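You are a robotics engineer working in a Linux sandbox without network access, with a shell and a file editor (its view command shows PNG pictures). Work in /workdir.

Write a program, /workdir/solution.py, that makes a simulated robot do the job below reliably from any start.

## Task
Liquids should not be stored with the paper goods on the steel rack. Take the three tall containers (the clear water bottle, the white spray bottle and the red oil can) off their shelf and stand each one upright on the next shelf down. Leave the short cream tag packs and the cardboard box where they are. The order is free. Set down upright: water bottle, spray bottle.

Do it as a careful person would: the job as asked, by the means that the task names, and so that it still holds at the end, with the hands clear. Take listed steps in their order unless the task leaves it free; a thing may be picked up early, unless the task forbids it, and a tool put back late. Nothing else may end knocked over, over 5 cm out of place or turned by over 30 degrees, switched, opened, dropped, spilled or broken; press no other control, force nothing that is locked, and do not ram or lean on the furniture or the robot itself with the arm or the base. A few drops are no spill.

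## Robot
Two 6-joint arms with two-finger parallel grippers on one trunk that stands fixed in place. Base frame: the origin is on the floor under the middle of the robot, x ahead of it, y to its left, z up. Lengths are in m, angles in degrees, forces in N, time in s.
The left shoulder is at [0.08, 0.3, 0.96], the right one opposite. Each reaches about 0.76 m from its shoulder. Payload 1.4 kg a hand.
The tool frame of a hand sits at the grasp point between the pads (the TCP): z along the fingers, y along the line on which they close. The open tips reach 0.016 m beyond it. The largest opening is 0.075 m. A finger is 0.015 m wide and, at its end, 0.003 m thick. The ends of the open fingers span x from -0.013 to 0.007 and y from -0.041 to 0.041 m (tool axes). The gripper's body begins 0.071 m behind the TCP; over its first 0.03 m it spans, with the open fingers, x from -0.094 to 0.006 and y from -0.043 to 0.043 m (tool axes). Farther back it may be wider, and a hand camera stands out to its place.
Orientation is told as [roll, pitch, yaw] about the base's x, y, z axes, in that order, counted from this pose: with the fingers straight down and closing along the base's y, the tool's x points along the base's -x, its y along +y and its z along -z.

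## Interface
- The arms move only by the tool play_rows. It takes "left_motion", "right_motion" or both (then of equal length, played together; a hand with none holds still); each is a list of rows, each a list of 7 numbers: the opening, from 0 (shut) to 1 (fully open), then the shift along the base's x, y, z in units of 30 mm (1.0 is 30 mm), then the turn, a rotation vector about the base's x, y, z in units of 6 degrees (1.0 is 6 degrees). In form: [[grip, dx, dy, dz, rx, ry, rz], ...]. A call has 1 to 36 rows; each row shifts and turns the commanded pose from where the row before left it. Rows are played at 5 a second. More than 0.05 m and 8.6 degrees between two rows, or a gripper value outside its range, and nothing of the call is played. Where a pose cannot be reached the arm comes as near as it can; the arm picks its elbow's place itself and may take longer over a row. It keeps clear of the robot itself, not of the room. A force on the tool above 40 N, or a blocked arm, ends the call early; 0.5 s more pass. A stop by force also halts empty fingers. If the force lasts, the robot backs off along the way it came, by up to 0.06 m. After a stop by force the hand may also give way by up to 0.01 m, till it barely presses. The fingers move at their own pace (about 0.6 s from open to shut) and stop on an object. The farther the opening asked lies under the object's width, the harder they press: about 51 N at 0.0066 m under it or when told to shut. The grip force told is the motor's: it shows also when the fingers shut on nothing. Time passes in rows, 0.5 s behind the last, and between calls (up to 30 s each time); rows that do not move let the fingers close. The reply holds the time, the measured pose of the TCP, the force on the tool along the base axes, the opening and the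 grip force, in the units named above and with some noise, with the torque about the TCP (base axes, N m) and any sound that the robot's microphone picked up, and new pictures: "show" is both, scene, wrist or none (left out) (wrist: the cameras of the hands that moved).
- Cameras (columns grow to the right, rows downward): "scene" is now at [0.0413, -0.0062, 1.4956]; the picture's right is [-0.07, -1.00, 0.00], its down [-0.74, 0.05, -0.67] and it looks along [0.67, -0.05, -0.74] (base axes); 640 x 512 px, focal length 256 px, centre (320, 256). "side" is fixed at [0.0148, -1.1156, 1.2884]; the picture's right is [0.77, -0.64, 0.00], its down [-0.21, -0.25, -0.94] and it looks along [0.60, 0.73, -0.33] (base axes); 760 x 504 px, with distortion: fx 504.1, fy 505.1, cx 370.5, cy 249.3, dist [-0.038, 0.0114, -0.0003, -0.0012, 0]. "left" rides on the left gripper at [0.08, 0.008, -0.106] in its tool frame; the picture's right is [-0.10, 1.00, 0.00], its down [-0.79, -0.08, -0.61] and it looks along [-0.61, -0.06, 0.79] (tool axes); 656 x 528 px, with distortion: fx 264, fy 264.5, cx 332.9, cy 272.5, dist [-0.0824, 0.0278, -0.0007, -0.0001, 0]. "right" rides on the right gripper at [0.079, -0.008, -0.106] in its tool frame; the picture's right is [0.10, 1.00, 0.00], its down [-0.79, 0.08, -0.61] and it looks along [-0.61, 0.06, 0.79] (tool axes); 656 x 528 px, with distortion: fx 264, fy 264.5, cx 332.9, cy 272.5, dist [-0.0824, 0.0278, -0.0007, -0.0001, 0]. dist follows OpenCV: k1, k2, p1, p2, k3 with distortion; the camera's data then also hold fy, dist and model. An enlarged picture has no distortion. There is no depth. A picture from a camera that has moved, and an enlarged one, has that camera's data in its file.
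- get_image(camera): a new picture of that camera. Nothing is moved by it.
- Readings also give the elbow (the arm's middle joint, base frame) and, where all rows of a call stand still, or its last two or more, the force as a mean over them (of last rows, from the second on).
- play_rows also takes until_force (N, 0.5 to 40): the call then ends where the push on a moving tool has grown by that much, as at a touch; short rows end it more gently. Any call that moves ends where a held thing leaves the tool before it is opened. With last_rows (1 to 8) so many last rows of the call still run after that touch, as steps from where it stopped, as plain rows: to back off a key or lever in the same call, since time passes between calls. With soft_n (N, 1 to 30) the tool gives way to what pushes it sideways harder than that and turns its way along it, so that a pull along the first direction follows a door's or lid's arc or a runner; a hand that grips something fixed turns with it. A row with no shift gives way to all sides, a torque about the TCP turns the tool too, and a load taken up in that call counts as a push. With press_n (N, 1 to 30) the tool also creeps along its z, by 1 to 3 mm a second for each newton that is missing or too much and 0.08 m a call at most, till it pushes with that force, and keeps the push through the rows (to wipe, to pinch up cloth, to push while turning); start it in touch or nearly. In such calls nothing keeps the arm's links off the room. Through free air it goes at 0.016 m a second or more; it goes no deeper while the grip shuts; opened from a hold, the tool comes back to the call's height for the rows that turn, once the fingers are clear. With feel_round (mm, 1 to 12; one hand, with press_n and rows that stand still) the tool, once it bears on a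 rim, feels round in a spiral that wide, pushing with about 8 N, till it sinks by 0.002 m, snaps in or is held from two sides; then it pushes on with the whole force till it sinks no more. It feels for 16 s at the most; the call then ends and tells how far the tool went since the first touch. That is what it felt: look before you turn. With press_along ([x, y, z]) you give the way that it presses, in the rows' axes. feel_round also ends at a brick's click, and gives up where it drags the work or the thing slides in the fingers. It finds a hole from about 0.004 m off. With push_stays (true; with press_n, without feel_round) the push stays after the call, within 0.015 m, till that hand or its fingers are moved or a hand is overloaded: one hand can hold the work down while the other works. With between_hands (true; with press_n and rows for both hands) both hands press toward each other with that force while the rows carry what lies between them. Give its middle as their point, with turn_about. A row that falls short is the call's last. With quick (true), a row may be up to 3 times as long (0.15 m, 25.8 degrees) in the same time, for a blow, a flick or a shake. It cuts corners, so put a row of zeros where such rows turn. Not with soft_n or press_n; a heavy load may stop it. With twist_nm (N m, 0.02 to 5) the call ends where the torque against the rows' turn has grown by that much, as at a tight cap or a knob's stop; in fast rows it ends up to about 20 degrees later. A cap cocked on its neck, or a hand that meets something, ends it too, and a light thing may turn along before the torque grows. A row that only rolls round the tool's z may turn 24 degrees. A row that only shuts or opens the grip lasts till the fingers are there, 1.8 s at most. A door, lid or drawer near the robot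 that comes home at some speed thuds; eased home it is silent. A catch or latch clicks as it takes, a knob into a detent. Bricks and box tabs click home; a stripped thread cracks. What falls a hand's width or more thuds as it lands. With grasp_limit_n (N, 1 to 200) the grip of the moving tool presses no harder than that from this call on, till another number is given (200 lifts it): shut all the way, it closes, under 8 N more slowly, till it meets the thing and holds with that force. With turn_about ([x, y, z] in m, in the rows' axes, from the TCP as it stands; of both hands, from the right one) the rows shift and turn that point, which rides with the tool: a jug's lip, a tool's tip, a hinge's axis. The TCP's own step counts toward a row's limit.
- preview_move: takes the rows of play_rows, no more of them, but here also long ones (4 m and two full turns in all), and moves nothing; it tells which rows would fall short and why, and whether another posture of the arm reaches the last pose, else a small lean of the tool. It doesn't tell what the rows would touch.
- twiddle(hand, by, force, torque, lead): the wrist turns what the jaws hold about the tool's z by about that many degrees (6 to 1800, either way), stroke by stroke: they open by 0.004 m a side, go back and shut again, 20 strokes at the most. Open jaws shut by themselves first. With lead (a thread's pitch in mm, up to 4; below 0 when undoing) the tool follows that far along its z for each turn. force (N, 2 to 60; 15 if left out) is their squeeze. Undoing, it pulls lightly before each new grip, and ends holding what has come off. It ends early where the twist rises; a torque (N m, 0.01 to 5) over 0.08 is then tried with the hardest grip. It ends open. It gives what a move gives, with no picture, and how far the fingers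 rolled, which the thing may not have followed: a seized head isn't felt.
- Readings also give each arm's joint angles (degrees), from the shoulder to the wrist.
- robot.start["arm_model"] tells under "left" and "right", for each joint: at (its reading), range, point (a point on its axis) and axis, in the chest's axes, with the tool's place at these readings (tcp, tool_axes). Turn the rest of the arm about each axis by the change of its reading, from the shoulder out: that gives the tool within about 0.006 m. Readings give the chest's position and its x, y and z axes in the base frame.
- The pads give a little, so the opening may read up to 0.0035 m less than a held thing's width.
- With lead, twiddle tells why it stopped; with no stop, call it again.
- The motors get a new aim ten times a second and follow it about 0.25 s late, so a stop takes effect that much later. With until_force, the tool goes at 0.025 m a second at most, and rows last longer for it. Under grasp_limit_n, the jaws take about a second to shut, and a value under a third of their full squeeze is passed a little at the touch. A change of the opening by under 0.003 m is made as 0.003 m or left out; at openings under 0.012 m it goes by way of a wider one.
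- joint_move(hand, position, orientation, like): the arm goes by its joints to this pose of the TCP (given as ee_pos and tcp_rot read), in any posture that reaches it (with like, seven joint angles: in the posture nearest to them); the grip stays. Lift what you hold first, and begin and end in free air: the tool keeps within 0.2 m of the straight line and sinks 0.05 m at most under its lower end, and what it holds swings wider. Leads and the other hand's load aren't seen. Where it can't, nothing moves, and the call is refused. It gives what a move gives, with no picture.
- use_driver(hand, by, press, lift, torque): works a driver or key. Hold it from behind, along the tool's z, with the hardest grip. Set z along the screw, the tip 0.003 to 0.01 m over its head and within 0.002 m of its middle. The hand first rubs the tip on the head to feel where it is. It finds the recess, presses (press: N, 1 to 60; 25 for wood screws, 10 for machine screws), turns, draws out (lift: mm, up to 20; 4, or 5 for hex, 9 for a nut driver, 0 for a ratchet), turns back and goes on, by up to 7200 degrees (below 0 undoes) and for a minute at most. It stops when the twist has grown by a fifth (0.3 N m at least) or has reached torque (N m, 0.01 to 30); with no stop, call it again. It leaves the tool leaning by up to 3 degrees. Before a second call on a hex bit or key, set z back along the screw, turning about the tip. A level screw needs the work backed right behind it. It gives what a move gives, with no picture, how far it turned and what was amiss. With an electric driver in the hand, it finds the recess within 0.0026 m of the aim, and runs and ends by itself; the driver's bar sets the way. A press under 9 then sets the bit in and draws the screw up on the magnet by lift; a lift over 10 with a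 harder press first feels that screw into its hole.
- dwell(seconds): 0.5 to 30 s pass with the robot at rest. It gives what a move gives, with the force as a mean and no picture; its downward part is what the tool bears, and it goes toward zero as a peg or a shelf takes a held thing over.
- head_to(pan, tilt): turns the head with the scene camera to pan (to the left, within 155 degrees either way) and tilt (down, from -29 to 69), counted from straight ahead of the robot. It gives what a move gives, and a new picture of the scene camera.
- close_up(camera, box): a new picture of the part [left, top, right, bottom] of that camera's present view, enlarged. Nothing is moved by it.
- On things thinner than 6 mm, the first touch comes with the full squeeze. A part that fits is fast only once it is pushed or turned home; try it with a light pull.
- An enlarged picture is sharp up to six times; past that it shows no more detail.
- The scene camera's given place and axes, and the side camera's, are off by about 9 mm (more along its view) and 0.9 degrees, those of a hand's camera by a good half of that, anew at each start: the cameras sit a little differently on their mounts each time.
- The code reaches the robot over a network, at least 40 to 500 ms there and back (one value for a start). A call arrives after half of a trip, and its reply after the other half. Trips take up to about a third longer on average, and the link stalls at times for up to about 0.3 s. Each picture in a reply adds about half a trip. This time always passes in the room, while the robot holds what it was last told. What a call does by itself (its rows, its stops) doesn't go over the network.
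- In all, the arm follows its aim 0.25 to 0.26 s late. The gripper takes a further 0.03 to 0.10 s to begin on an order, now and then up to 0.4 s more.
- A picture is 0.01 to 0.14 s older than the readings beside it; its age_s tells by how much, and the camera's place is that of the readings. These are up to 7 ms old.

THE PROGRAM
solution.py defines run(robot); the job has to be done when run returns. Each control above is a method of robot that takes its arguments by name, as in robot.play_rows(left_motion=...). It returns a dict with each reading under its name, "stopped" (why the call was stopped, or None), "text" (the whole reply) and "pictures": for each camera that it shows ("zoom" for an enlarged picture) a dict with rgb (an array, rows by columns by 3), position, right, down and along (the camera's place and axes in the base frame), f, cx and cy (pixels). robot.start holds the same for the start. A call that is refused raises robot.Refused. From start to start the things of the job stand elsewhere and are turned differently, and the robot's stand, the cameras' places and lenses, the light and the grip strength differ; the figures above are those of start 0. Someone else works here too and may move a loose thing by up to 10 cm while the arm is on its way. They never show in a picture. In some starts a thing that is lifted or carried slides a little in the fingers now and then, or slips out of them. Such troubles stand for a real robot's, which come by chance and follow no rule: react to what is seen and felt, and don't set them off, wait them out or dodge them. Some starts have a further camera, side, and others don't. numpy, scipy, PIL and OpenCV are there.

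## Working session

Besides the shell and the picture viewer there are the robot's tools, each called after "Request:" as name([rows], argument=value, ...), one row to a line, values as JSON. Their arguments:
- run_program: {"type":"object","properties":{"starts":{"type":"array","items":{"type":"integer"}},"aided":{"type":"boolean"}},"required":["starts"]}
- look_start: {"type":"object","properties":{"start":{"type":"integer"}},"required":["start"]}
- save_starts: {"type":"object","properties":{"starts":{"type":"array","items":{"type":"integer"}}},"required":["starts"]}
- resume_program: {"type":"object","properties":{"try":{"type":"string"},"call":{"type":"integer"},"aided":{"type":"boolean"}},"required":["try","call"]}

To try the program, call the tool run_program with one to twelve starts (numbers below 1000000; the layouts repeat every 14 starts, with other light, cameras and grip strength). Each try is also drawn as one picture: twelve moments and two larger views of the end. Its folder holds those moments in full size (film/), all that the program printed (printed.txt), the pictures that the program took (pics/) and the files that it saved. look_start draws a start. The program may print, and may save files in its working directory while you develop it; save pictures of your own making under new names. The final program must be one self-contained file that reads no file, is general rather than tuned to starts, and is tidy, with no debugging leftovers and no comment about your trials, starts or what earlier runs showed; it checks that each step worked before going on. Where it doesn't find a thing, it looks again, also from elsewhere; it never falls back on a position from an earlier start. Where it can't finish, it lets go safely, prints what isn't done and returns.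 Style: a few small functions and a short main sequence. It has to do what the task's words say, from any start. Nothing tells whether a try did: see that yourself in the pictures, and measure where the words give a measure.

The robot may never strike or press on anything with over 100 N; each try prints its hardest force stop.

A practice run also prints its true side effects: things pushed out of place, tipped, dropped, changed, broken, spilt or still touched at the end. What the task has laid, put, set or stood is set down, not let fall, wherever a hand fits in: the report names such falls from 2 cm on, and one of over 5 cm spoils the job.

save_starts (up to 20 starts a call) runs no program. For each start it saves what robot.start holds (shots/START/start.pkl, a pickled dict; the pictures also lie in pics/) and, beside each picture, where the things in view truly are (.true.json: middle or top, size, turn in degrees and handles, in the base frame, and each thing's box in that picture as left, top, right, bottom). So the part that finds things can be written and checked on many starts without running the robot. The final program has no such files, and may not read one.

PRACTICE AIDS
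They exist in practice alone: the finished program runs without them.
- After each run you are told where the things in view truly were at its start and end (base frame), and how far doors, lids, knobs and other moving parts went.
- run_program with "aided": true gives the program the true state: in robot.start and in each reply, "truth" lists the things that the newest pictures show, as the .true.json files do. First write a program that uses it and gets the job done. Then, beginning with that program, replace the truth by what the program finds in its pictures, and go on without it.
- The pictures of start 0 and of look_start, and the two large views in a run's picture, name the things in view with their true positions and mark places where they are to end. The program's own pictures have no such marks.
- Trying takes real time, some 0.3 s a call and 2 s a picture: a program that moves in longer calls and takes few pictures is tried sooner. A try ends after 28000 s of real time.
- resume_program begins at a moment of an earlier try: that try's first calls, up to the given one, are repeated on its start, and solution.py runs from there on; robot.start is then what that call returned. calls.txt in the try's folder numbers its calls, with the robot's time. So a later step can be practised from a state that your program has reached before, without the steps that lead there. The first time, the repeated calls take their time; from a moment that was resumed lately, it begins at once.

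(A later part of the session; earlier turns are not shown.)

```bash
cd /workdir && cat src/c_look.py src/c_find.py src/spy.py summ.py t2.py lg.py; sh mk.sh
```

```text
# ---------------------------------------------------------------- pictures

AS_TOLD = np.zeros(3), np.eye(3)
FAINT_EDGE = 0.03


class View:
    """A picture, kept as log colours and their gradients, and its camera; `mount` corrects it in its own axes."""

    def __init__(self, picture, mount=AS_TOLD):
        self.position = np.array(picture["position"])
        self.axes = np.array([picture[name] for name in ("right", "down", "along")]).T
        self.remount(mount)
        self.focal = np.array([picture["f"], picture.get("fy", picture["f"])])
        self.centre = np.array([picture["cx"], picture["cy"]]) - 0.5
        lens = np.vstack([np.c_[np.diag(self.focal), self.centre], UP])
        self.rgb = cv2.undistort(np.asarray(picture["rgb"], np.uint8), lens, np.array(picture.get("dist", np.zeros(5))))
        red, green, blue = np.log(cv2.GaussianBlur(self.rgb.astype(np.float32), (0, 0), 0.8) + 12).transpose(2, 0, 1)
        self.colour = np.dstack([(red + green + blue) / 3, red - green, green - blue])
        dy, dx = np.gradient(self.colour, axis=(0, 1))
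        self.tensor = np.dstack([np.sum(dx * dx - dy * dy, 2), np.sum(2 * dx * dy, 2), np.sum(dx * dx + dy * dy, 2)])
        self.edges = {0: self.tensor[..., :2] / (self.tensor[..., 2:] + FAINT_EDGE**2)}

    def project(self, points):
        """Pixels and depths."""
        local = (points - self.position) @ self.axes
        depth = np.maximum(local[..., 2], 0.01)
        return self.centre + self.focal * local[..., :2] / depth[..., None], depth

    def remount(self, mount):
        self.position, self.axes = self.position + self.axes @ mount[0], self.axes @ mount[1]

    def mount(self, seen, known):
        """The correction that makes a thing which was seen at one pose appear at its known pose."""
        position, axes = known.at((self.position - seen.foot) @ seen.axes), known.axes @ seen.axes.T @ self.axes
        return (position - self.position) @ self.axes, self.axes.T @ axes

    def edginess(self, pixels, normals, blur=0):
        """From -1 to 1: how plainly an edge with that normal runs through each pixel."""
        if blur not in self.edges:
            self.edges[blur] = cv2.GaussianBlur(self.edges[0], (0, 0), blur)
        return np.sum(sample(self.edges[blur], pixels) * doubled(normals), -1)


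def doubled(normals):
    return np.stack([normals[..., 0] ** 2 - normals[..., 1] ** 2, 2 * normals[..., 0] * normals[..., 1]], -1)


def sample(image, pixels):
    return cv2.remap(image, np.atleast_3d(pixels).astype(np.float32), None, cv2.INTER_LINEAR)


def silhouettes(view, thing):
    """For each piece: its colour, depth, outline corners in space and in pixels, and the outward normals of its sides."""
    for colour, corners in thing.kind.pieces:
        points = thing.at(corners)
        pixels, depths = view.project(points)
        ring = cv2.convexHull(pixels.astype(np.float32), returnPoints=False)[:, 0]
        sides = np.roll(pixels[ring], -1, 0) - pixels[ring]
        yield colour, depths.mean(), points[ring], pixels[ring], sides[:, ::-1] * (1, -1) / (np.hypot(*sides.T)[:, None] + 1e-9)


def within(pixels, corners, normals, margin=0.0):
    return np.all(pixels @ normals.T < np.sum(corners * normals, 1) + margin, axis=1)


def outline(view, thing, others=(), step=3.0):
    """Points on the visible colour borders of a thing: in space, in pixels, and their normals."""
    shapes = list(silhouettes(view, thing))
    points, normals, owners = [], [], []
    for owner, (_, _, corners, pixels, sides) in enumerate(shapes):
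        marks = np.r_[0, np.cumsum(np.hypot(*(np.roll(pixels, -1, 0) - pixels).T))]
        at = np.interp(np.arange(0.5, marks[-1], max(step, marks[-1] / 600)), marks, np.arange(len(marks)))
        side = at.astype(int)
        points.append(corners[side] + (at - side)[:, None] * (np.roll(corners, -1, 0) - corners)[side])
        normals.append(sides[side])
        owners += [owner] * len(side)
    points, normals, owners = np.vstack(points), np.vstack(normals), np.array(owners)
    pixels, depths = view.project(points)
    colours = np.array([shape[0] for shape in shapes])[owners]
    seen = np.all((pixels > 4) & (pixels < np.array(view.rgb.shape[1::-1]) - 5), axis=1)
    for index, (colour, depth, _, corners, sides) in enumerate(shapes):
        seen &= ~(within(pixels + 0.7 * normals, corners, sides) & ((colours == colour) | (depths > depth)) & (owners != index))
    for other in others:
        for colour, depth, _, corners, sides in silhouettes(view, other):
            seen &= ~(within(pixels, corners, sides, 3) & ((depths > depth) | (colour == "black")))
    return points[seen], pixels[seen], normals[seen]


def changed(thing, change, pivot):
    """The thing shifted along and turned about its own axes, round a pivot."""
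    axes = thing.axes @ Rotation.from_rotvec(change[3:], degrees=True).as_matrix() @ thing.axes.T
    return thing.moved(pivot - axes @ pivot + thing.axes @ change[:3], axes)


def motions(view, thing, points, pivot):
    """How far each point's pixel goes for each of the six changes of the thing."""
    pixels = view.project(points)[0]
    nudges = [0.001 * axis for axis in thing.axes.T] + [np.cross(np.radians(0.001) * axis, points - pivot) for axis in thing.axes.T]
    return np.stack([(view.project(points + 0.01 * nudge)[0] - pixels) / 1e-5 for nudge in nudges], -1)


def best(fits):
    return max(fits, key=lambda found: found[1])


def likeliest(view, guess, spread, others, pivot, count):
    """Changes of the guess, in units of their spread, that bring its outline near edges: found by chance, then improved."""
    points, _, normals = outline(view, guess, others)
    points, normals = (part[::len(part) // 120 + 1] for part in (points - pivot, normals))
    chance = np.random.default_rng(0)

    def scores(changes, blur):
        real = (changes * spread).reshape(-1, 2, 3) @ guess.axes.T
        turns = Rotation.from_rotvec(-real[:, 1], degrees=True).as_matrix()
        found = view.edginess(view.project(points @ turns + pivot + real[:, :1])[0], normals, blur).mean(1)
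        return found.reshape(changes.shape[:-1]) * (1 - 0.01 * np.sum(changes**2, -1))

    changes = chance.normal(size=(800 * count, 6))
    changes = changes[np.argsort(-scores(changes, 3.0))[:4 * count]]
    for scatter, blur in ((0.3, 3.0), (0.15, 2.0), (0.08, 1.5)):
        trials = changes[:, None] + scatter * chance.normal(size=(len(changes), 60, 6)) * chance.random((60, 6))
        found = scores(trials, blur)
        changes = trials[np.arange(len(trials)), found.argmax(1)][np.argsort(-found.max(1))]
    return changes[:count]


def refine(view, guess, spread, others, pivot, change):
    """Draw the changed guess onto the edges near its outline. Returns its pose and its score from 0 to 1."""
    for reach in (8, 5, 5, 3, 2, 0):
        thing = changed(guess, change * spread, pivot)
        points, pixels, normals = outline(view, thing, others)
        if len(points) < 20:
            return guess, 0.0
        if not reach:
            return thing, view.edginess(pixels[None], normals).mean()
        offsets = np.arange(-1.5 * reach, 1.5 * reach + 0.1, 0.5)
        tensor = sample(view.tensor, pixels[:, None] + offsets[:, None] * normals[:, None])
        across = np.sum(tensor[..., :2] * doubled(normals)[:, None], -1)
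        ridges = (across >= ndimage.maximum_filter1d(across, 5, axis=1)) * np.maximum(across, 0) / (tensor[..., 2] + FAINT_EDGE**2)
        effect = np.einsum("ni,nij->nj", normals, motions(view, thing, points, pivot) * spread)
        step = np.zeros(6)
        for width in np.geomspace(reach, reach / 2.5, 4):
            pull = ridges**2 * np.exp(-0.5 * ((offsets - (effect @ step)[:, None]) / width) ** 2)
            pull /= (pull.sum(1, keepdims=True) + 0.15) * 4 * width**2
            step = np.linalg.solve(effect.T * pull.sum(1) @ effect + np.eye(6), effect.T @ (pull @ offsets) - change)
        change = change + step


def fit(view, guess, spread, others=(), pivot=None, count=5):
    """The pose near the guess whose outline lies best on the picture's edges, and its score from 0 to 1.

    `spread` is how far the three shifts and the three turns round the pivot may be off.
    """
    if len(outline(view, guess, others)[0]) < 20:
        return guess, 0.0
    case = view, guess, np.array(spread), others, guess.centre if pivot is None else pivot
    return best(refine(*case, change) for change in likeliest(*case, count))


# ---------------------------------------------------------------- finding things

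def peaks(places, scores, apart, count):
    """The best-scoring places that lie some way apart."""
    scores = scores.copy()
    for _ in range(count):
        place = places[np.argmax(scores)]
        scores[np.linalg.norm(places - place, axis=1) < apart] = -np.inf
        yield place


def find_rack(view):
    """The rack, whose foot lies under the middle of its front, as the camera sees it; and the fit's score."""
    rack = Thing(Shape(RACK), np.array([0.5, 0, 0]))
    points, _, normals = outline(view, rack, step=8)
    shifts = np.array(list(product(np.arange(-0.12, 0.12, 0.008), np.arange(-0.36, 0.36, 0.01), [0])))
    scores = view.edginess(view.project(points + shifts[:, None])[0], normals, 3.0).mean(1)
    return best(fit(view, rack.moved(shift), (0.03, 0.03, 0.01, 0.9, 0.9, 0.9), pivot=view.position)
                for shift in peaks(shifts, scores, 0.06, 2))


def ramp(values, zero, one):
    return np.clip((values - zero) / (one - zero), 0, 1)


def colour_match(view, kind, feet):
    """From 0 to 1: how well the colours along the container's axis show where it would stand on each foot."""
    light, reddish, yellowish = view.colour.transpose(2, 0, 1)
    tints = {"yellow": ramp(yellowish, 0.6, 1.0) * ramp(reddish, 0.6, 0.4), "red": ramp(reddish, 0.6, 1.0),
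             "white": ramp(yellowish, 0.3, 0.15) * ramp(light, 4.3, 4.9)}
    matches = []
    for tint, image in tints.items():
        marks = [corners.mean(0) for colour, corners in kind.pieces if colour == tint and abs(corners[:, 0].mean()) < 0.001]
        if marks:
            image = cv2.GaussianBlur(image, (0, 0), view.focal[0] / 200)
            matches.append(sample(image, view.project(feet[:, None] + marks)[0]).mean(1))
    return np.mean(matches, axis=0)


def settle(view, guess, others, step):
    """The upright pose near the guess that fits best, whatever its yaw, which is tried in steps."""
    def fitted(thing):
        return fit(view, thing, (0.015, 0.015, 1e-4, 0.01, 0.01, step), others, count=1)

    def likeness(thing):
        _, pixels, normals = outline(view, thing, others)
        return view.edginess(pixels[None], normals, 1.5).sum() / (len(pixels) + 1) if len(pixels) else 0

    if guess.kind is WATER:
        return fitted(guess)
    found = best(fitted(guess.turned(yaw)) for yaw in range(0, 360, 8 * step))
    turns = sorted((found[0].turned(yaw) for yaw in range(0, 360, step)), key=likeness)
    return best([found, *map(fitted, turns[-3:])])


def search(view, kind, rack, level, others):
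    """The likeliest upright pose of a container on a shelf, and its score from shape and colour."""
    feet = rack.at(np.array(list(product(np.arange(0.01, 0.42, 0.006), np.arange(-0.54, 0.54, 0.006), [level]))))
    fits = [settle(view, Thing(kind, foot), others, 15) for foot in peaks(feet, colour_match(view, kind, feet), 0.05, 3)]
    return best((thing, score * (0.6 + 0.4 * colour_match(view, kind, thing.foot[None])[0])) for thing, score in fits)


def from_above(view, rack, height, things):
    """A level plane in the rack in 5 mm cells: their places, their colours less the wood's, and which of them are in view."""
    cells = rack.at(np.dstack(np.broadcast_arrays(*np.ogrid[0.015:0.36:0.005, -0.54:0.54:0.005], height)))
    hidden = np.zeros(view.rgb.shape[:2], np.uint8)
    for thing in (rack, *things):
        for _, _, corners, ring, _ in silhouettes(view, thing):
            if corners[:, 2].max() > height + 0.003:
                cv2.fillConvexPoly(hidden, ring.round().astype(np.int32), 1)
    pixels = view.project(cells)[0]
    seen, colour = sample(cv2.dilate(hidden, np.ones((5, 5))), pixels) == 0, sample(view.colour, pixels)
    wood = np.array([np.median(row[shown] if shown.any() else row, axis=0) for row, shown in zip(colour, seen)])
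    return cells, ndimage.gaussian_filter1d(colour - wood[:, None], 1.2, axis=0), seen


def blobs(mask, least):
    labels, count = ndimage.label(ndimage.binary_closing(mask, np.ones((3, 4))), np.ones((3, 3)))
    return [labels == label for label in range(1, count + 1) if np.sum(labels == label) > least]


def clutter(view, rack, level, things):
    """Points that fill whatever else is on a shelf: low things with pale tops, and long, dark ones, taken to be tall."""
    cells, colour, seen = from_above(view, rack, level + 0.036, things)
    pale = colour @ (1, -1, -1)
    tops = [cells[blob] for blob in blobs(seen & (np.minimum(pale, ndimage.white_tophat(pale, (1, 23))) > 0.2), 45)]
    cells, colour, seen = from_above(view, rack, level, things)
    edges = (np.linalg.norm(np.gradient(colour, axis=1), axis=2) > 0.08) | (np.linalg.norm(colour[..., 1:], axis=2) > 0.5)
    tops += [cells[ndimage.binary_dilation(blob, iterations=8)] + 0.125 * UP        # flaps overhang a box's base
             for blob in blobs(seen & edges, 250) if colour[blob][:, 0].mean() < -0.2]
    points = np.vstack([np.zeros((0, 3))] + [top - drop * UP for top in tops for drop in np.arange(0, top[0, 2] - level, 0.007)])
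    for thing in things:
        points = points[thing.distance(points) > 0.02]
    return points


# ---- development only
import pickle, time, traceback
np.set_printoptions(linewidth=250,precision=3,suppress=True)
OUT=open('dev.txt','w')
def P(*a): print(*a,file=OUT,flush=True)
class Spy:
    def __init__(s,robot):
        s.robot=robot; s.start=robot.start; s.log=[]; s.T={}; s.n=0; s.Refused=robot.Refused; s.kind=None; s.fits=[]; s.note(robot.start,'start')
    def note(s,r,call):
        for t in r.get('truth',[]):
            key=t['name']
            if 'tilt' not in t: continue
            if key in [k.name for k in KINDS]:
                old=s.T.get(key); s.T[key]=t
                if old and np.linalg.norm(np.subtract(old['centre'],t['centre']))>.004 and not(s.kind and key==s.kind.name and s.shut):
                    P('   !! %d MOVED'%s.n,key,old['centre'],t['centre'],old['yaw'],t['yaw'],'tilt',t['tilt'])
            elif 'tag' in key and t['centre'][0]<.78:
                near=[np.linalg.norm(np.subtract(c,t['centre'])) for c in s.T.setdefault('tags',[])]
                if not near or min(near)>.004:
                    s.T['tags'].append(t['centre'])
                    if s.n>4: P('   !! %d NEW'%s.n,key,t['centre'])
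        s.log.append(dict(n=s.n,call=call,tag='',**{a:b for a,b in r.items() if a not in('pictures','arm_model')},pics=list(r.get('pictures') or {})))
        if r.get('stopped'): P('   !! %d'%s.n,r['stopped'][:75])
        for l in r.get('text','').split('\n'):
            if 'out of reach' in l or 'sound' in l or 'heard' in l: P('   !! %d'%s.n,l[-90:])
        s.last=r; s.n+=1
    def __getattr__(s,call):
        def f(**o):
            r=getattr(s.robot,call)(**o); s.note(r,call); s.log[-1]['args']=o; return r
        return f
    shut=False
def truth_of(R,kind):
    t=R.T.get(kind.name)
    if t: return np.array(t['centre'])+{WATER:0,SPRAY:.004,OIL:.025}[kind]*heading(t['yaw'])-UP*{WATER:.106,SPRAY:.135,OIL:.093}[kind],t['yaw'],t['tilt']
def mm(v): return '['+' '.join('%3.0f'%x for x in np.array(v)*[1e3,1e3,1e3,1,1,1][:len(v)])+']'
def spy_on(R):
    import sys; G=run.__globals__
    def wrap(owner,name,after):
        f=G[name] if owner is None else getattr(owner,name)
        def g(*a,**o):
            t0=time.process_time(); r=f(*a,**o); after(r,a,time.process_time()-t0); return r
        G.__setitem__(name,g) if owner is None else setattr(owner,name,g)
    def vs(t):
        x=truth_of(R,t.kind); return '' if not x else 'T %s y%.0f t%d'%(mm(t.foot-x[0]),0 if t.kind is WATER else wrapped(t.yaw-x[1]),x[2])
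    def sight(r,a,dt):
        h=a[0]; t,sc=r; g=a[1][0]; who=sys._getframe(2).f_code.co_name; who=sys._getframe(3).f_code.co_name if who=='watch_load' else who
        R.fits.append(dict(n=R.n-1,who=who,side=h.side,kind=t.kind.name,foot=t.foot,axes=t.axes,score=sc,bias=h.bias,mount=h.mount,cam=(h.view().position,h.view().axes),pose=h.pose,width=h.width,gfoot=g.foot,gaxes=g.axes))
        H=turn('z',h.pose[3]); z=UP*(h.pose[2]-t.foot[2])
        P('  %3d %-8s sc %.2f'%(R.n-1,who,sc),'d',mm(np.r_[(t.at(z)-g.at(z))@H,Rotation.from_matrix(t.axes@g.axes.T).as_rotvec(degrees=True)@H]),'lean %.0f'%t.lean,'err',mm(h.pose-h.aim),'w%.1f'%(h.width*1e3),vs(t))
    wrap(Hand,'sight',sight)
    def opening(r,a,dt): R.shut=R.shut or a[1]==0
    wrap(Hand,'set_opening',opening)
    def settled(r,a,dt):
        if a[3]==5: P('  zoom %-12s %.2f'%(r[0].kind.name,r[1]),r[0].foot[:2],'%.0f'%r[0].yaw,vs(r[0]))
    wrap(None,'settle',settled)
    wrap(None,'find_rack',lambda r,a,dt:P('rack %.2f'%r[1],r[0].foot))
    def planned(p,a,dt):
        R.shut=False; R.kind=p and p.thing.kind
        P('PLAN',p and '%s %s %s %s cost %.1f end %s'%(p.thing.kind.name,p.side,p.grip.point,p.grasp,p.cost,p.way[-3][[0,1,3,4]]),'%.1fs'%dt)
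    wrap(None,'best_plan',planned)
    wrap(None,'close_in',lambda r,a,dt:P('  close_in',r,mm(a[0].pose-a[2].grasp),'bias',mm(a[0].bias)))
    wrap(None,'carry',lambda r,a,dt:P('  carry',r,'w%.1f'%(a[0].width*1e3),mm(a[0].pose-a[0].aim)) if not r else 0)
    def searched(r,a,dt):
        if a[3]==LOWER or a[4]: P('  look %d %.1f %-12s %.2f'%(R.n,a[3],r[0].kind.name,r[1]),r[0].foot[:2],'%.0f'%r[0].yaw,vs(r[0]))
    wrap(None,'search',searched)
    wrap(None,'with_carry',lambda r,a,dt:P('  replan',r and '%.1f %s'%(r.cost-a[1].cost,r.way[-3][[0,1,3,4]])) if sys._getframe(2).f_code.co_name=='transfer' else 0)
    wrap(None,'transfer',lambda r,a,dt:P('  =>',r and r.foot))
    wrap(Hand,'travel',lambda r,a,dt:0 if r else P('  !! TRAVEL failed'))
main=run
def run(robot):
    R=Spy(robot); spy_on(R)
    try: main(R)
    except Exception: P(traceback.format_exc()); raise
    finally: pickle.dump(R.log,open('log.pkl','wb')); pickle.dump(R.fits,open('fits.pkl','wb'))
# one line a start: truth at the end from the log
import pickle,glob,sys,re,numpy as np
for d in sorted(glob.glob('runs/%s_*'%sys.argv[1])):
    t=open(d+'/dev.txt').read()
    ev=[re.sub(r'\s+',' ',l.strip())[:95] for l in t.split('\n') if ('!!' in l and not('MOVED oil' in l and 'tilt' in l and int(l.split()[-1])<5)) or 'False' in l or '=> None' in l or 'Traceback' in l or 'replan None' in l]
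    print(d[5:],'plans',t.count('PLAN')-1,*['\n     '+e for e in ev[:int(sys.argv[2]) if len(sys.argv)>2 else 6]])
# offline planner over layouts and reading errors:  t2.py SEED STARTS..
from lib import *
import json,time,sys
np.set_printoptions(linewidth=250,precision=3,suppress=True)
class Dummy(Hand):
    def __init__(s,side,bias): s.side,s.bias=side,bias
def biases(rng):
    t=rng.normal()
    return np.array([.012*t,0,-.022*t,0,3.5*t,0])+rng.normal(size=6)*(.010,.006,.007,2.5,1,2.5)
def job(front,mid,things,cl,B,show):
    F=surroundings(front,mid,cl); worst=0
    for _ in range(3):
        t0=time.time()
        rooms={s:Room(Dummy(s,B[s]),front,F,tuple(things)) for s in SIDE}
        p=best_plan(rooms,[t for t in things if t.is_up],[])
        if p is None: return 'NONE '+str([(t.kind.name,t.foot[:2],round(t.yaw)) for t in things if t.is_up])+str({s:(B[s]*[1e3,1e3,1e3,1,1,1]).round() for s in B})
        room=rooms[p.side]; o=room.without(p.thing.kind); held=p.load
        P=resample(p.way[2:-2],.008); cc=o.clearance(P,held); end=p.way[-1]
        things=list(o.things)+[held.moved(end[:3],tool_axes(end))]
        show.append('%s%s%d %.1f g%.0f s%.0f t%.0f'%(p.thing.kind.name[0].upper(),p.side[0],p.thing.kind.grips.index(p.grip),p.cost,1000*cc.min(),room.hand.arm(P).spare(held).min(),p.way[-3][4]-end[4]))
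    return ''
if __name__=='__main__':
  seed=int(sys.argv[1])
  for st in map(int,sys.argv[2:]):
    front,mid,things,cl=from_truth(json.load(open(f'shots/{st}/pics/000_scene.true.json'))['things'])
    rng=np.random.default_rng(seed*100+st); B={s:biases(rng)*(seed>0) for s in SIDE}; show=[]; t0=time.time()
    r=job(front,mid,things,cl,B,show)
    print('%2d'%st,'pitch %2.0f %2.0f'%(B['left'][4],B['right'][4]),' | '.join('%-22s'%x for x in show),r,'%.0fs'%(time.time()-t0),flush=True)
import pickle,sys,numpy as np
from lib import *
np.set_printoptions(linewidth=200,precision=3,suppress=True)
run,side,a,b=sys.argv[1],sys.argv[2],int(sys.argv[3]),int(sys.argv[4])
import glob
L=pickle.load(open(glob.glob('runs/%s_start%s'%tuple(run.split(':')))[0]+'/log.pkl','rb'))
for e in L[a:b+1]:
    p=tool_pose(np.array(e[side+'_ee_pos']),turn('xyz',e[side+'_tcp_rot'])*(-1,1,-1))
    rows=np.array(e.get('args',{}).get(side+'_motion',[[0]*7]))
    ex=[l for l in e['text'].split('\n') if 'short' in l or 'reach' in l or 'limit' in l]
    print(e['n'],'%.1f'%e['clock'],p[:3],p[3:].round(1),'J',np.array(e[side+'_joint angles'])[[0,1,3,4,5,6]].round(0),'F',np.array(e[side+'_wrist_force']).round(0),'w%.1f'%(e[side+'_width']*1e3),len(rows),'sum',(rows[:,1:4].sum(0)*30).round(0),(e['stopped'] or '')[:60],[x[:200] for x in ex])
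```

Request:
run_program(starts=[113,108,101,111,115,116,117,118,119,120,121,122], aided=true)

```text
start 113: the program ran to its end; ended at 200 s after 52 calls; force stops 0; side effects: none; picture: runs/025_start113/film.png
truly, at the start (base frame, m): water bottle middle [0.567, 0.147, 1.054], turned 124.0 degrees; fourth rack shelf top [0.715, -0.15, 0.524], turned -90.0 degrees; spray bottle middle [0.709, 0.107, 1.083], turned 29.0 degrees; oil can middle [0.592, -0.082, 1.041], turned -77.0 degrees; small tag pack middle [0.697, 0.265, 0.966], turned -3.0 degrees; extra large tag pack middle [0.697, -0.245, 0.966], turned 3.0 degrees; small tag pack middle [0.697, 0.35, 0.966], turned -4.0 degrees; lid middle [0.567, 0.147, 1.158], turned 124.0 degrees
truly, at the end (base frame, m): water bottle middle [0.624, 0.147, 0.63], turned 79.0 degrees; fourth rack shelf top [0.715, -0.15, 0.524], turned -90.0 degrees; spray bottle middle [0.644, -0.042, 0.659], turned 8.0 degrees; oil can middle [0.654, -0.17, 0.617], turned -54.0 degrees; small tag pack middle [0.697, 0.35, 0.966], turned -4.0 degrees; small tag pack middle [0.697, 0.265, 0.966], turned -3.0 degrees; extra large tag pack middle [0.697, -0.245, 0.966], turned 3.0 degrees; packing carton middle [0.677, -0.532, 1.008], turned -90.0 degrees
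truly, parts that move: spray bottle trigger turns from 0 (shut) to 20 (open) degrees: -0 at the start, -0 to -0 on the way, -0 at the end
water bottle: stands on the lower shelf
spray bottle: stands on the lower shelf
oil can: stands on the lower shelf

start 108: the program ran to its end; ended at 199 s after 51 calls; force stops 0; side effects: none; picture: runs/025_start108/film.png
truly, at the start (base frame, m): water bottle middle [0.686, 0.326, 1.054], turned 38.0 degrees; fourth rack shelf top [0.715, -0.1, 0.524], turned -90.0 degrees; spray bottle middle [0.622, 0.148, 1.083], turned 3.0 degrees; oil can middle [0.576, 0.021, 1.041], turned 171.0 degrees; small tag pack middle [0.58, 0.391, 0.966], turned -3.0 degrees; small tag pack middle [0.58, 0.476, 0.966], turned -4.0 degrees; extra large tag pack middle [0.58, -0.119, 0.966], turned 3.0 degrees; spray bottle trigger middle [0.585, 0.146, 1.173], turned to -0.0 degrees (shut 0.0, open 20.0); packing carton middle [0.677, -0.482, 1.008], turned -90.0 degrees; hand brush middle [0.59, -0.4, 0.563], turned -90.0 degrees
truly, at the end (base frame, m): water bottle middle [0.612, 0.184, 0.63], turned -34.0 degrees; fourth rack shelf top [0.715, -0.1, 0.524], turned -90.0 degrees; spray bottle middle [0.684, 0.044, 0.659], turned 20.0 degrees; oil can middle [0.625, -0.143, 0.617], turned -180.0 degrees; small tag pack middle [0.58, 0.391, 0.966], turned -3.0 degrees; small tag pack middle [0.58, 0.476, 0.966], turned -4.0 degrees; extra large tag pack middle [0.58, -0.119, 0.966], turned 3.0 degrees; packing carton middle [0.677, -0.482, 1.008], turned -90.0 degrees
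truly, parts that move: spray bottle trigger turns from 0 (shut) to 20 (open) degrees: -0 at the start, -0 to -0 on the way, -0 at the end; cardboard box left flap turns from -90 (shut) to 60 (open) degrees: 7 at the start, 7 to 7 on the way, 7 at the end; cardboard box front flap turns from -90 (shut) to 60 (open) degrees: 6 at the start, 6 to 6 on the way, 6 at the end
water bottle: stands on the lower shelf
spray bottle: stands on the lower shelf
oil can: stands on the lower shelf

start 101: the program ran to its end; ended at 246 s after 62 calls; force stops 2, the hardest at 40 N; side effects: none; picture: runs/025_start101/film.png
truly, at the start (base frame, m): water bottle middle [0.593, 0.158, 1.054], turned 135.0 degrees; fourth rack shelf top [0.715, -0.1, 0.524], turned -90.0 degrees; spray bottle middle [0.7, 0.035, 1.083], turned -104.0 degrees; oil can middle [0.633, -0.131, 1.041], turned -11.0 degrees; small tag pack middle [0.58, 0.333, 0.966], turned -4.0 degrees; small tag pack middle [0.58, 0.248, 0.966], turned -3.0 degrees; extra large tag pack middle [0.58, -0.262, 0.966], turned 3.0 degrees; lid middle [0.593, 0.158, 1.158], turned 135.0 degrees; packing carton middle [0.677, -0.482, 1.008], turned -90.0 degrees; hand brush middle [0.59, -0.4, 0.563], turned -90.0 degrees
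truly, at the end (base frame, m): water bottle middle [0.649, 0.178, 0.63], turned 102.0 degrees; fourth rack shelf top [0.715, -0.1, 0.524], turned -90.0 degrees; spray bottle middle [0.589, 0.157, 0.659], turned -53.0 degrees; oil can middle [0.656, -0.072, 0.617], turned -69.0 degrees; small tag pack middle [0.58, 0.333, 0.966], turned -4.0 degrees; small tag pack middle [0.58, 0.248, 0.966], turned -3.0 degrees; extra large tag pack middle [0.58, -0.262, 0.966], turned 3.0 degrees; spray bottle trigger middle [0.567, 0.186, 0.749], turned to -0.0 degrees (shut 0.0, open 20.0); packing carton middle [0.677, -0.482, 1.008], turned -90.0 degrees
truly, parts that move: spray bottle trigger turns from 0 (shut) to 20 (open) degrees: -0 at the start, -0 to -0 on the way, -0 at the end
water bottle: NOT DONE, is not seen standing on the lower shelf
spray bottle: stands on the lower shelf
oil can: stands on the lower shelf

start 111: the program ran to its end; ended at 188 s after 53 calls; force stops 0; side effects: none; picture: runs/025_start111/film.png
truly, at the start (base frame, m): water bottle middle [0.694, 0.124, 1.054], turned 90.0 degrees; fourth rack shelf top [0.715, -0.15, 0.524], turned -90.0 degrees; spray bottle middle [0.595, 0.061, 1.083], turned 77.0 degrees; oil can middle [0.712, -0.122, 1.041], turned -154.0 degrees; small tag pack middle [0.63, 0.265, 0.966], turned -3.0 degrees; small tag pack middle [0.63, 0.35, 0.966], turned -4.0 degrees; extra large tag pack middle [0.63, -0.245, 0.966], turned 3.0 degrees
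truly, at the end (base frame, m): water bottle middle [0.596, 0.193, 0.63], turned 97.0 degrees; fourth rack shelf top [0.715, -0.15, 0.524], turned -90.0 degrees; spray bottle middle [0.591, -0.006, 0.659], turned 56.0 degrees; oil can middle [0.628, -0.222, 0.617], turned 163.0 degrees; small tag pack middle [0.63, 0.35, 0.966], turned -4.0 degrees; small tag pack middle [0.63, 0.265, 0.966], turned -3.0 degrees; extra large tag pack middle [0.63, -0.245, 0.966], turned 3.0 degrees; lid middle [0.596, 0.193, 0.734], turned 97.0 degrees; packing carton middle [0.677, -0.532, 1.008], turned -90.0 degrees; masking tape middle [0.576, 0.342, 1.384], turned -76.0 degrees
truly, parts that move: spray bottle trigger turns from 0 (shut) to 20 (open) degrees: -0 at the start, -0 to -0 on the way, -0 at the end; cardboard box left flap turns from -90 (shut) to 60 (open) degrees: 7 at the start, 7 to 7 on the way, 7 at the end; cardboard box front flap turns from -90 (shut) to 60 (open) degrees: 6 at the start, 6 to 6 on the way, 6 at the end
water bottle: stands on the lower shelf
spray bottle: stands on the lower shelf
oil can: stands on the lower shelf

start 115: the program ran to its end; ended at 191 s after 51 calls; force stops 0; side effects: none; picture: runs/025_start115/film.png
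truly, at the start (base frame, m): water bottle middle [0.593, 0.158, 1.054], turned 135.0 degrees; fourth rack shelf top [0.715, -0.1, 0.524], turned -90.0 degrees; spray bottle middle [0.7, 0.035, 1.083], turned -104.0 degrees; oil can middle [0.633, -0.131, 1.041], turned -11.0 degrees; small tag pack middle [0.58, 0.333, 0.966], turned -4.0 degrees; extra large tag pack middle [0.58, -0.262, 0.966], turned 3.0 degrees; small tag pack middle [0.58, 0.248, 0.966], turned -3.0 degrees; lid middle [0.593, 0.158, 1.158], turned 135.0 degrees; packing carton middle [0.677, -0.482, 1.008], turned -90.0 degrees; hand brush middle [0.59, -0.4, 0.563], turned -90.0 degrees
truly, at the end (base frame, m): water bottle middle [0.611, 0.202, 0.63], turned 85.0 degrees; fourth rack shelf top [0.715, -0.1, 0.524], turned -90.0 degrees; spray bottle middle [0.676, 0.081, 0.659], turned -76.0 degrees; oil can middle [0.64, -0.1, 0.617], turned -64.0 degrees; small tag pack middle [0.58, 0.333, 0.966], turned -4.0 degrees; small tag pack middle [0.58, 0.248, 0.966], turned -3.0 degrees; extra large tag pack middle [0.58, -0.262, 0.966], turned 3.0 degrees; packing carton middle [0.677, -0.482, 1.008], turned -90.0 degrees
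truly, parts that move: spray bottle trigger turns from 0 (shut) to 20 (open) degrees: -0 at the start, -0 to -0 on the way, -0 at the end
water bottle: stands on the lower shelf
spray bottle: stands on the lower shelf
oil can: stands on the lower shelf

start 116: the program ran to its end; ended at 189 s after 52 calls; force stops 0; side effects: none; picture: runs/025_start116/film.png
truly, at the start (base frame, m): water bottle middle [0.572, 0.178, 1.054], turned 129.0 degrees; fourth rack shelf top [0.715, -0.15, 0.524], turned -90.0 degrees; spray bottle middle [0.635, 0.018, 1.083], turned 88.0 degrees; oil can middle [0.584, -0.12, 1.041], turned -2.0 degrees; small tag pack middle [0.617, 0.265, 0.966], turned -3.0 degrees; small tag pack middle [0.617, 0.35, 0.966], turned -4.0 degrees; extra large tag pack middle [0.617, -0.245, 0.966], turned 3.0 degrees; lid middle [0.572, 0.178, 1.158], turned 129.0 degrees
truly, at the end (base frame, m): water bottle middle [0.653, 0.177, 0.63], turned 102.0 degrees; fourth rack shelf top [0.715, -0.15, 0.524], turned -90.0 degrees; spray bottle middle [0.599, -0.006, 0.659], turned 140.0 degrees; oil can middle [0.645, -0.141, 0.617], turned -30.0 degrees; small tag pack middle [0.617, 0.35, 0.966], turned -4.0 degrees; small tag pack middle [0.617, 0.265, 0.966], turned -3.0 degrees; extra large tag pack middle [0.617, -0.245, 0.966], turned 3.0 degrees; packing carton middle [0.677, -0.532, 1.008], turned -90.0 degrees; masking tape middle [0.576, 0.342, 1.384], turned -76.0 degrees
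truly, parts that move: spray bottle trigger turns from 0 (shut) to 20 (open) degrees: -0 at the start, -0 to -0 on the way, -0 at the end
water bottle: stands on the lower shelf
spray bottle: stands on the lower shelf
oil can: stands on the lower shelf

start 117: the program ran to its end; ended at 212 s after 51 calls; force stops 0; side effects: none; picture: runs/025_start117/film.png
truly, at the start (base frame, m): water bottle middle [0.669, 0.084, 1.054], turned 123.0 degrees; fourth rack shelf top [0.715, -0.15, 0.524], turned -90.0 degrees; spray bottle middle [0.602, -0.02, 1.083], turned 164.0 degrees; oil can middle [0.584, -0.129, 1.041], turned -179.0 degrees; small tag pack middle [0.58, 0.308, 0.966], turned -4.0 degrees; extra large tag pack middle [0.58, -0.287, 0.966], turned 3.0 degrees; small tag pack middle [0.58, 0.223, 0.966], turned -3.0 degrees
truly, at the end (base frame, m): water bottle middle [0.611, 0.316, 0.63], turned 145.0 degrees; fourth rack shelf top [0.715, -0.15, 0.524], turned -90.0 degrees; spray bottle middle [0.634, 0.118, 0.659], turned -175.0 degrees; oil can middle [0.622, -0.199, 0.617], turned 150.0 degrees; extra large tag pack middle [0.58, -0.287, 0.966], turned 3.0 degrees; small tag pack middle [0.58, 0.308, 0.966], turned -4.0 degrees; small tag pack middle [0.58, 0.223, 0.966], turned -3.0 degrees; packing carton middle [0.677, -0.532, 1.008], turned -90.0 degrees; lid middle [0.611, 0.316, 0.734], turned 145.0 degrees
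truly, parts that move: spray bottle trigger turns from 0 (shut) to 20 (open) degrees: -0 at the start, -0 to -0 on the way, -0 at the end; cardboard box left flap turns from -90 (shut) to 60 (open) degrees: 7 at the start, 7 to 7 on the way, 7 at the end; cardboard box front flap turns from -90 (shut) to 60 (open) degrees: 6 at the start, 6 to 6 on the way, 6 at the end
water bottle: stands on the lower shelf
spray bottle: stands on the lower shelf
oil can: stands on the lower shelf

start 118: the program ran to its end; ended at 197 s after 51 calls; force stops 0; side effects: none; picture: runs/025_start118/film.png
truly, at the start (base frame, m): water bottle middle [0.694, 0.177, 1.054], turned 109.0 degrees; fourth rack shelf top [0.715, -0.15, 0.524], turned -90.0 degrees; spray bottle middle [0.567, 0.109, 1.083], turned 148.0 degrees; oil can middle [0.605, -0.053, 1.041], turned -17.0 degrees; small tag pack middle [0.58, 0.345, 0.966], turned -3.0 degrees; extra large tag pack middle [0.58, -0.165, 0.966], turned 3.0 degrees; small tag pack middle [0.58, 0.43, 0.966], turned -4.0 degrees
truly, at the end (base frame, m): water bottle middle [0.616, 0.267, 0.63], turned 132.0 degrees; fourth rack shelf top [0.715, -0.15, 0.524], turned -90.0 degrees; spray bottle middle [0.613, 0.067, 0.659], turned 152.0 degrees; oil can middle [0.602, -0.084, 0.617], turned 54.0 degrees; small tag pack middle [0.58, 0.345, 0.966], turned -3.0 degrees; small tag pack middle [0.58, 0.43, 0.966], turned -4.0 degrees; extra large tag pack middle [0.58, -0.165, 0.966], turned 3.0 degrees
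truly, parts that move: spray bottle trigger turns from 0 (shut) to 20 (open) degrees: -0 at the start, -0 to -0 on the way, -0 at the end
water bottle: stands on the lower shelf
spray bottle: stands on the lower shelf
oil can: stands on the lower shelf

start 119: the program ran to its end; ended at 194 s after 52 calls; force stops 0; side effects: none; picture: runs/025_start119/film.png
truly, at the start (base frame, m): water bottle middle [0.527, 0.14, 1.054], turned -137.0 degrees; fourth rack shelf top [0.715, -0.15, 0.524], turned -90.0 degrees; spray bottle middle [0.642, 0.13, 1.083], turned 173.0 degrees; oil can middle [0.593, -0.049, 1.041], turned 3.0 degrees; small tag pack middle [0.58, 0.329, 0.966], turned -3.0 degrees; small tag pack middle [0.58, 0.414, 0.966], turned -4.0 degrees; extra large tag pack middle [0.58, -0.181, 0.966], turned 3.0 degrees; lid middle [0.527, 0.14, 1.158], turned -137.0 degrees
truly, at the end (base frame, m): water bottle middle [0.617, 0.204, 0.63], turned -126.0 degrees; fourth rack shelf top [0.715, -0.15, 0.524], turned -90.0 degrees; spray bottle middle [0.613, -0.017, 0.659], turned -173.0 degrees; oil can middle [0.642, -0.149, 0.617], turned -60.0 degrees; small tag pack middle [0.58, 0.329, 0.966], turned -3.0 degrees; extra large tag pack middle [0.58, -0.181, 0.966], turned 3.0 degrees; small tag pack middle [0.58, 0.414, 0.966], turned -4.0 degrees; packing carton middle [0.677, -0.532, 1.008], turned -90.0 degrees
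truly, parts that move: spray bottle trigger turns from 0 (shut) to 20 (open) degrees: -0 at the start, -0 to -0 on the way, -0 at the end
water bottle: stands on the lower shelf
spray bottle: stands on the lower shelf
oil can: stands on the lower shelf

start 120: the program ran to its end; ended at 190 s after 51 calls; force stops 0; side effects: none; picture: runs/025_start120/film.png
truly, at the start (base frame, m): water bottle middle [0.563, 0.094, 1.054], turned -144.0 degrees; fourth rack shelf top [0.715, -0.2, 0.524], turned -90.0 degrees; spray bottle middle [0.677, -0.036, 1.083], turned -64.0 degrees; oil can middle [0.579, -0.179, 1.041], turned 7.0 degrees; extra large tag pack middle [0.58, -0.328, 0.966], turned 3.0 degrees; small tag pack middle [0.58, 0.267, 0.966], turned -4.0 degrees; small tag pack middle [0.58, 0.182, 0.966], turned -3.0 degrees; lid middle [0.563, 0.094, 1.158], turned -144.0 degrees
truly, at the end (base frame, m): water bottle middle [0.621, 0.2, 0.63], turned -130.0 degrees; fourth rack shelf top [0.715, -0.2, 0.524], turned -90.0 degrees; spray bottle middle [0.613, 0.061, 0.659], turned -106.0 degrees; oil can middle [0.585, -0.156, 0.617], turned 60.0 degrees; extra large tag pack middle [0.58, -0.328, 0.966], turned 3.0 degrees; small tag pack middle [0.58, 0.267, 0.966], turned -4.0 degrees; small tag pack middle [0.58, 0.182, 0.966], turned -3.0 degrees; masking tape middle [0.576, 0.292, 1.384], turned -76.0 degrees; lid middle [0.621, 0.2, 0.734], turned -130.0 degrees
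truly, parts that move: spray bottle trigger turns from 0 (shut) to 20 (open) degrees: -0 at the start, -0 to -0 on the way, -0 at the end
water bottle: stands on the lower shelf
spray bottle: stands on the lower shelf
oil can: stands on the lower shelf

start 121: the program ran to its end; ended at 190 s after 52 calls; force stops 0; side effects: none; picture: runs/025_start121/film.png
truly, at the start (base frame, m): water bottle middle [0.544, 0.154, 1.054], turned -172.0 degrees; fourth rack shelf top [0.715, -0.2, 0.524], turned -90.0 degrees; spray bottle middle [0.647, 0.029, 1.083], turned 33.0 degrees; oil can middle [0.631, -0.161, 1.041], turned -178.0 degrees; small tag pack middle [0.58, 0.341, 0.966], turned -4.0 degrees; small tag pack middle [0.58, 0.256, 0.966], turned -3.0 degrees; extra large tag pack middle [0.58, -0.254, 0.966], turned 3.0 degrees; lid middle [0.544, 0.154, 1.158], turned -172.0 degrees
truly, at the end (base frame, m): water bottle middle [0.62, 0.178, 0.63], turned 160.0 degrees; fourth rack shelf top [0.715, -0.2, 0.524], turned -90.0 degrees; spray bottle middle [0.616, 0.001, 0.659], turned 100.0 degrees; oil can middle [0.619, -0.193, 0.617], turned 151.0 degrees; small tag pack middle [0.58, 0.341, 0.966], turned -4.0 degrees; small tag pack middle [0.58, 0.256, 0.966], turned -3.0 degrees; extra large tag pack middle [0.58, -0.254, 0.966], turned 3.0 degrees; lid middle [0.62, 0.178, 0.734], turned 160.0 degrees; masking tape middle [0.576, 0.292, 1.384], turned -76.0 degrees
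truly, parts that move: spray bottle trigger turns from 0 (shut) to 20 (open) degrees: -0 at the start, -0 to -0 on the way, -0 at the end
water bottle: stands on the lower shelf
spray bottle: stands on the lower shelf
oil can: stands on the lower shelf

start 122: the program ran to its end; ended at 185 s after 51 calls; force stops 0; side effects: none; picture: runs/025_start122/film.png
truly, at the start (base frame, m): water bottle middle [0.686, 0.326, 1.054], turned 38.0 degrees; fourth rack shelf top [0.715, -0.1, 0.524], turned -90.0 degrees; spray bottle middle [0.622, 0.148, 1.083], turned 3.0 degrees; oil can middle [0.576, 0.021, 1.041], turned 171.0 degrees; small tag pack middle [0.58, 0.391, 0.966], turned -3.0 degrees; small tag pack middle [0.58, 0.476, 0.966], turned -4.0 degrees; extra large tag pack middle [0.58, -0.119, 0.966], turned 3.0 degrees; spray bottle trigger middle [0.585, 0.146, 1.173], turned to -0.0 degrees (shut 0.0, open 20.0); packing carton middle [0.677, -0.482, 1.008], turned -90.0 degrees; hand brush middle [0.59, -0.4, 0.563], turned -90.0 degrees
truly, at the end (base frame, m): water bottle middle [0.614, 0.179, 0.63], turned -25.0 degrees; fourth rack shelf top [0.715, -0.1, 0.524], turned -90.0 degrees; spray bottle middle [0.68, 0.013, 0.659], turned 21.0 degrees; oil can middle [0.622, -0.161, 0.617], turned 147.0 degrees; small tag pack middle [0.58, 0.391, 0.966], turned -3.0 degrees; small tag pack middle [0.58, 0.476, 0.966], turned -4.0 degrees; extra large tag pack middle [0.58, -0.119, 0.966], turned 3.0 degrees; packing carton middle [0.677, -0.482, 1.008], turned -90.0 degrees
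truly, parts that move: spray bottle trigger turns from 0 (shut) to 20 (open) degrees: -0 at the start, -0 to -0 on the way, -0 at the end; cardboard box left flap turns from -90 (shut) to 60 (open) degrees: 7 at the start, 7 to 7 on the way, 7 at the end; cardboard box front flap turns from -90 (shut) to 60 (open) degrees: 6 at the start, 6 to 6 on the way, 6 at the end
water bottle: stands on the lower shelf
spray bottle: stands on the lower shelf
oil can: stands on the lower shelf
```

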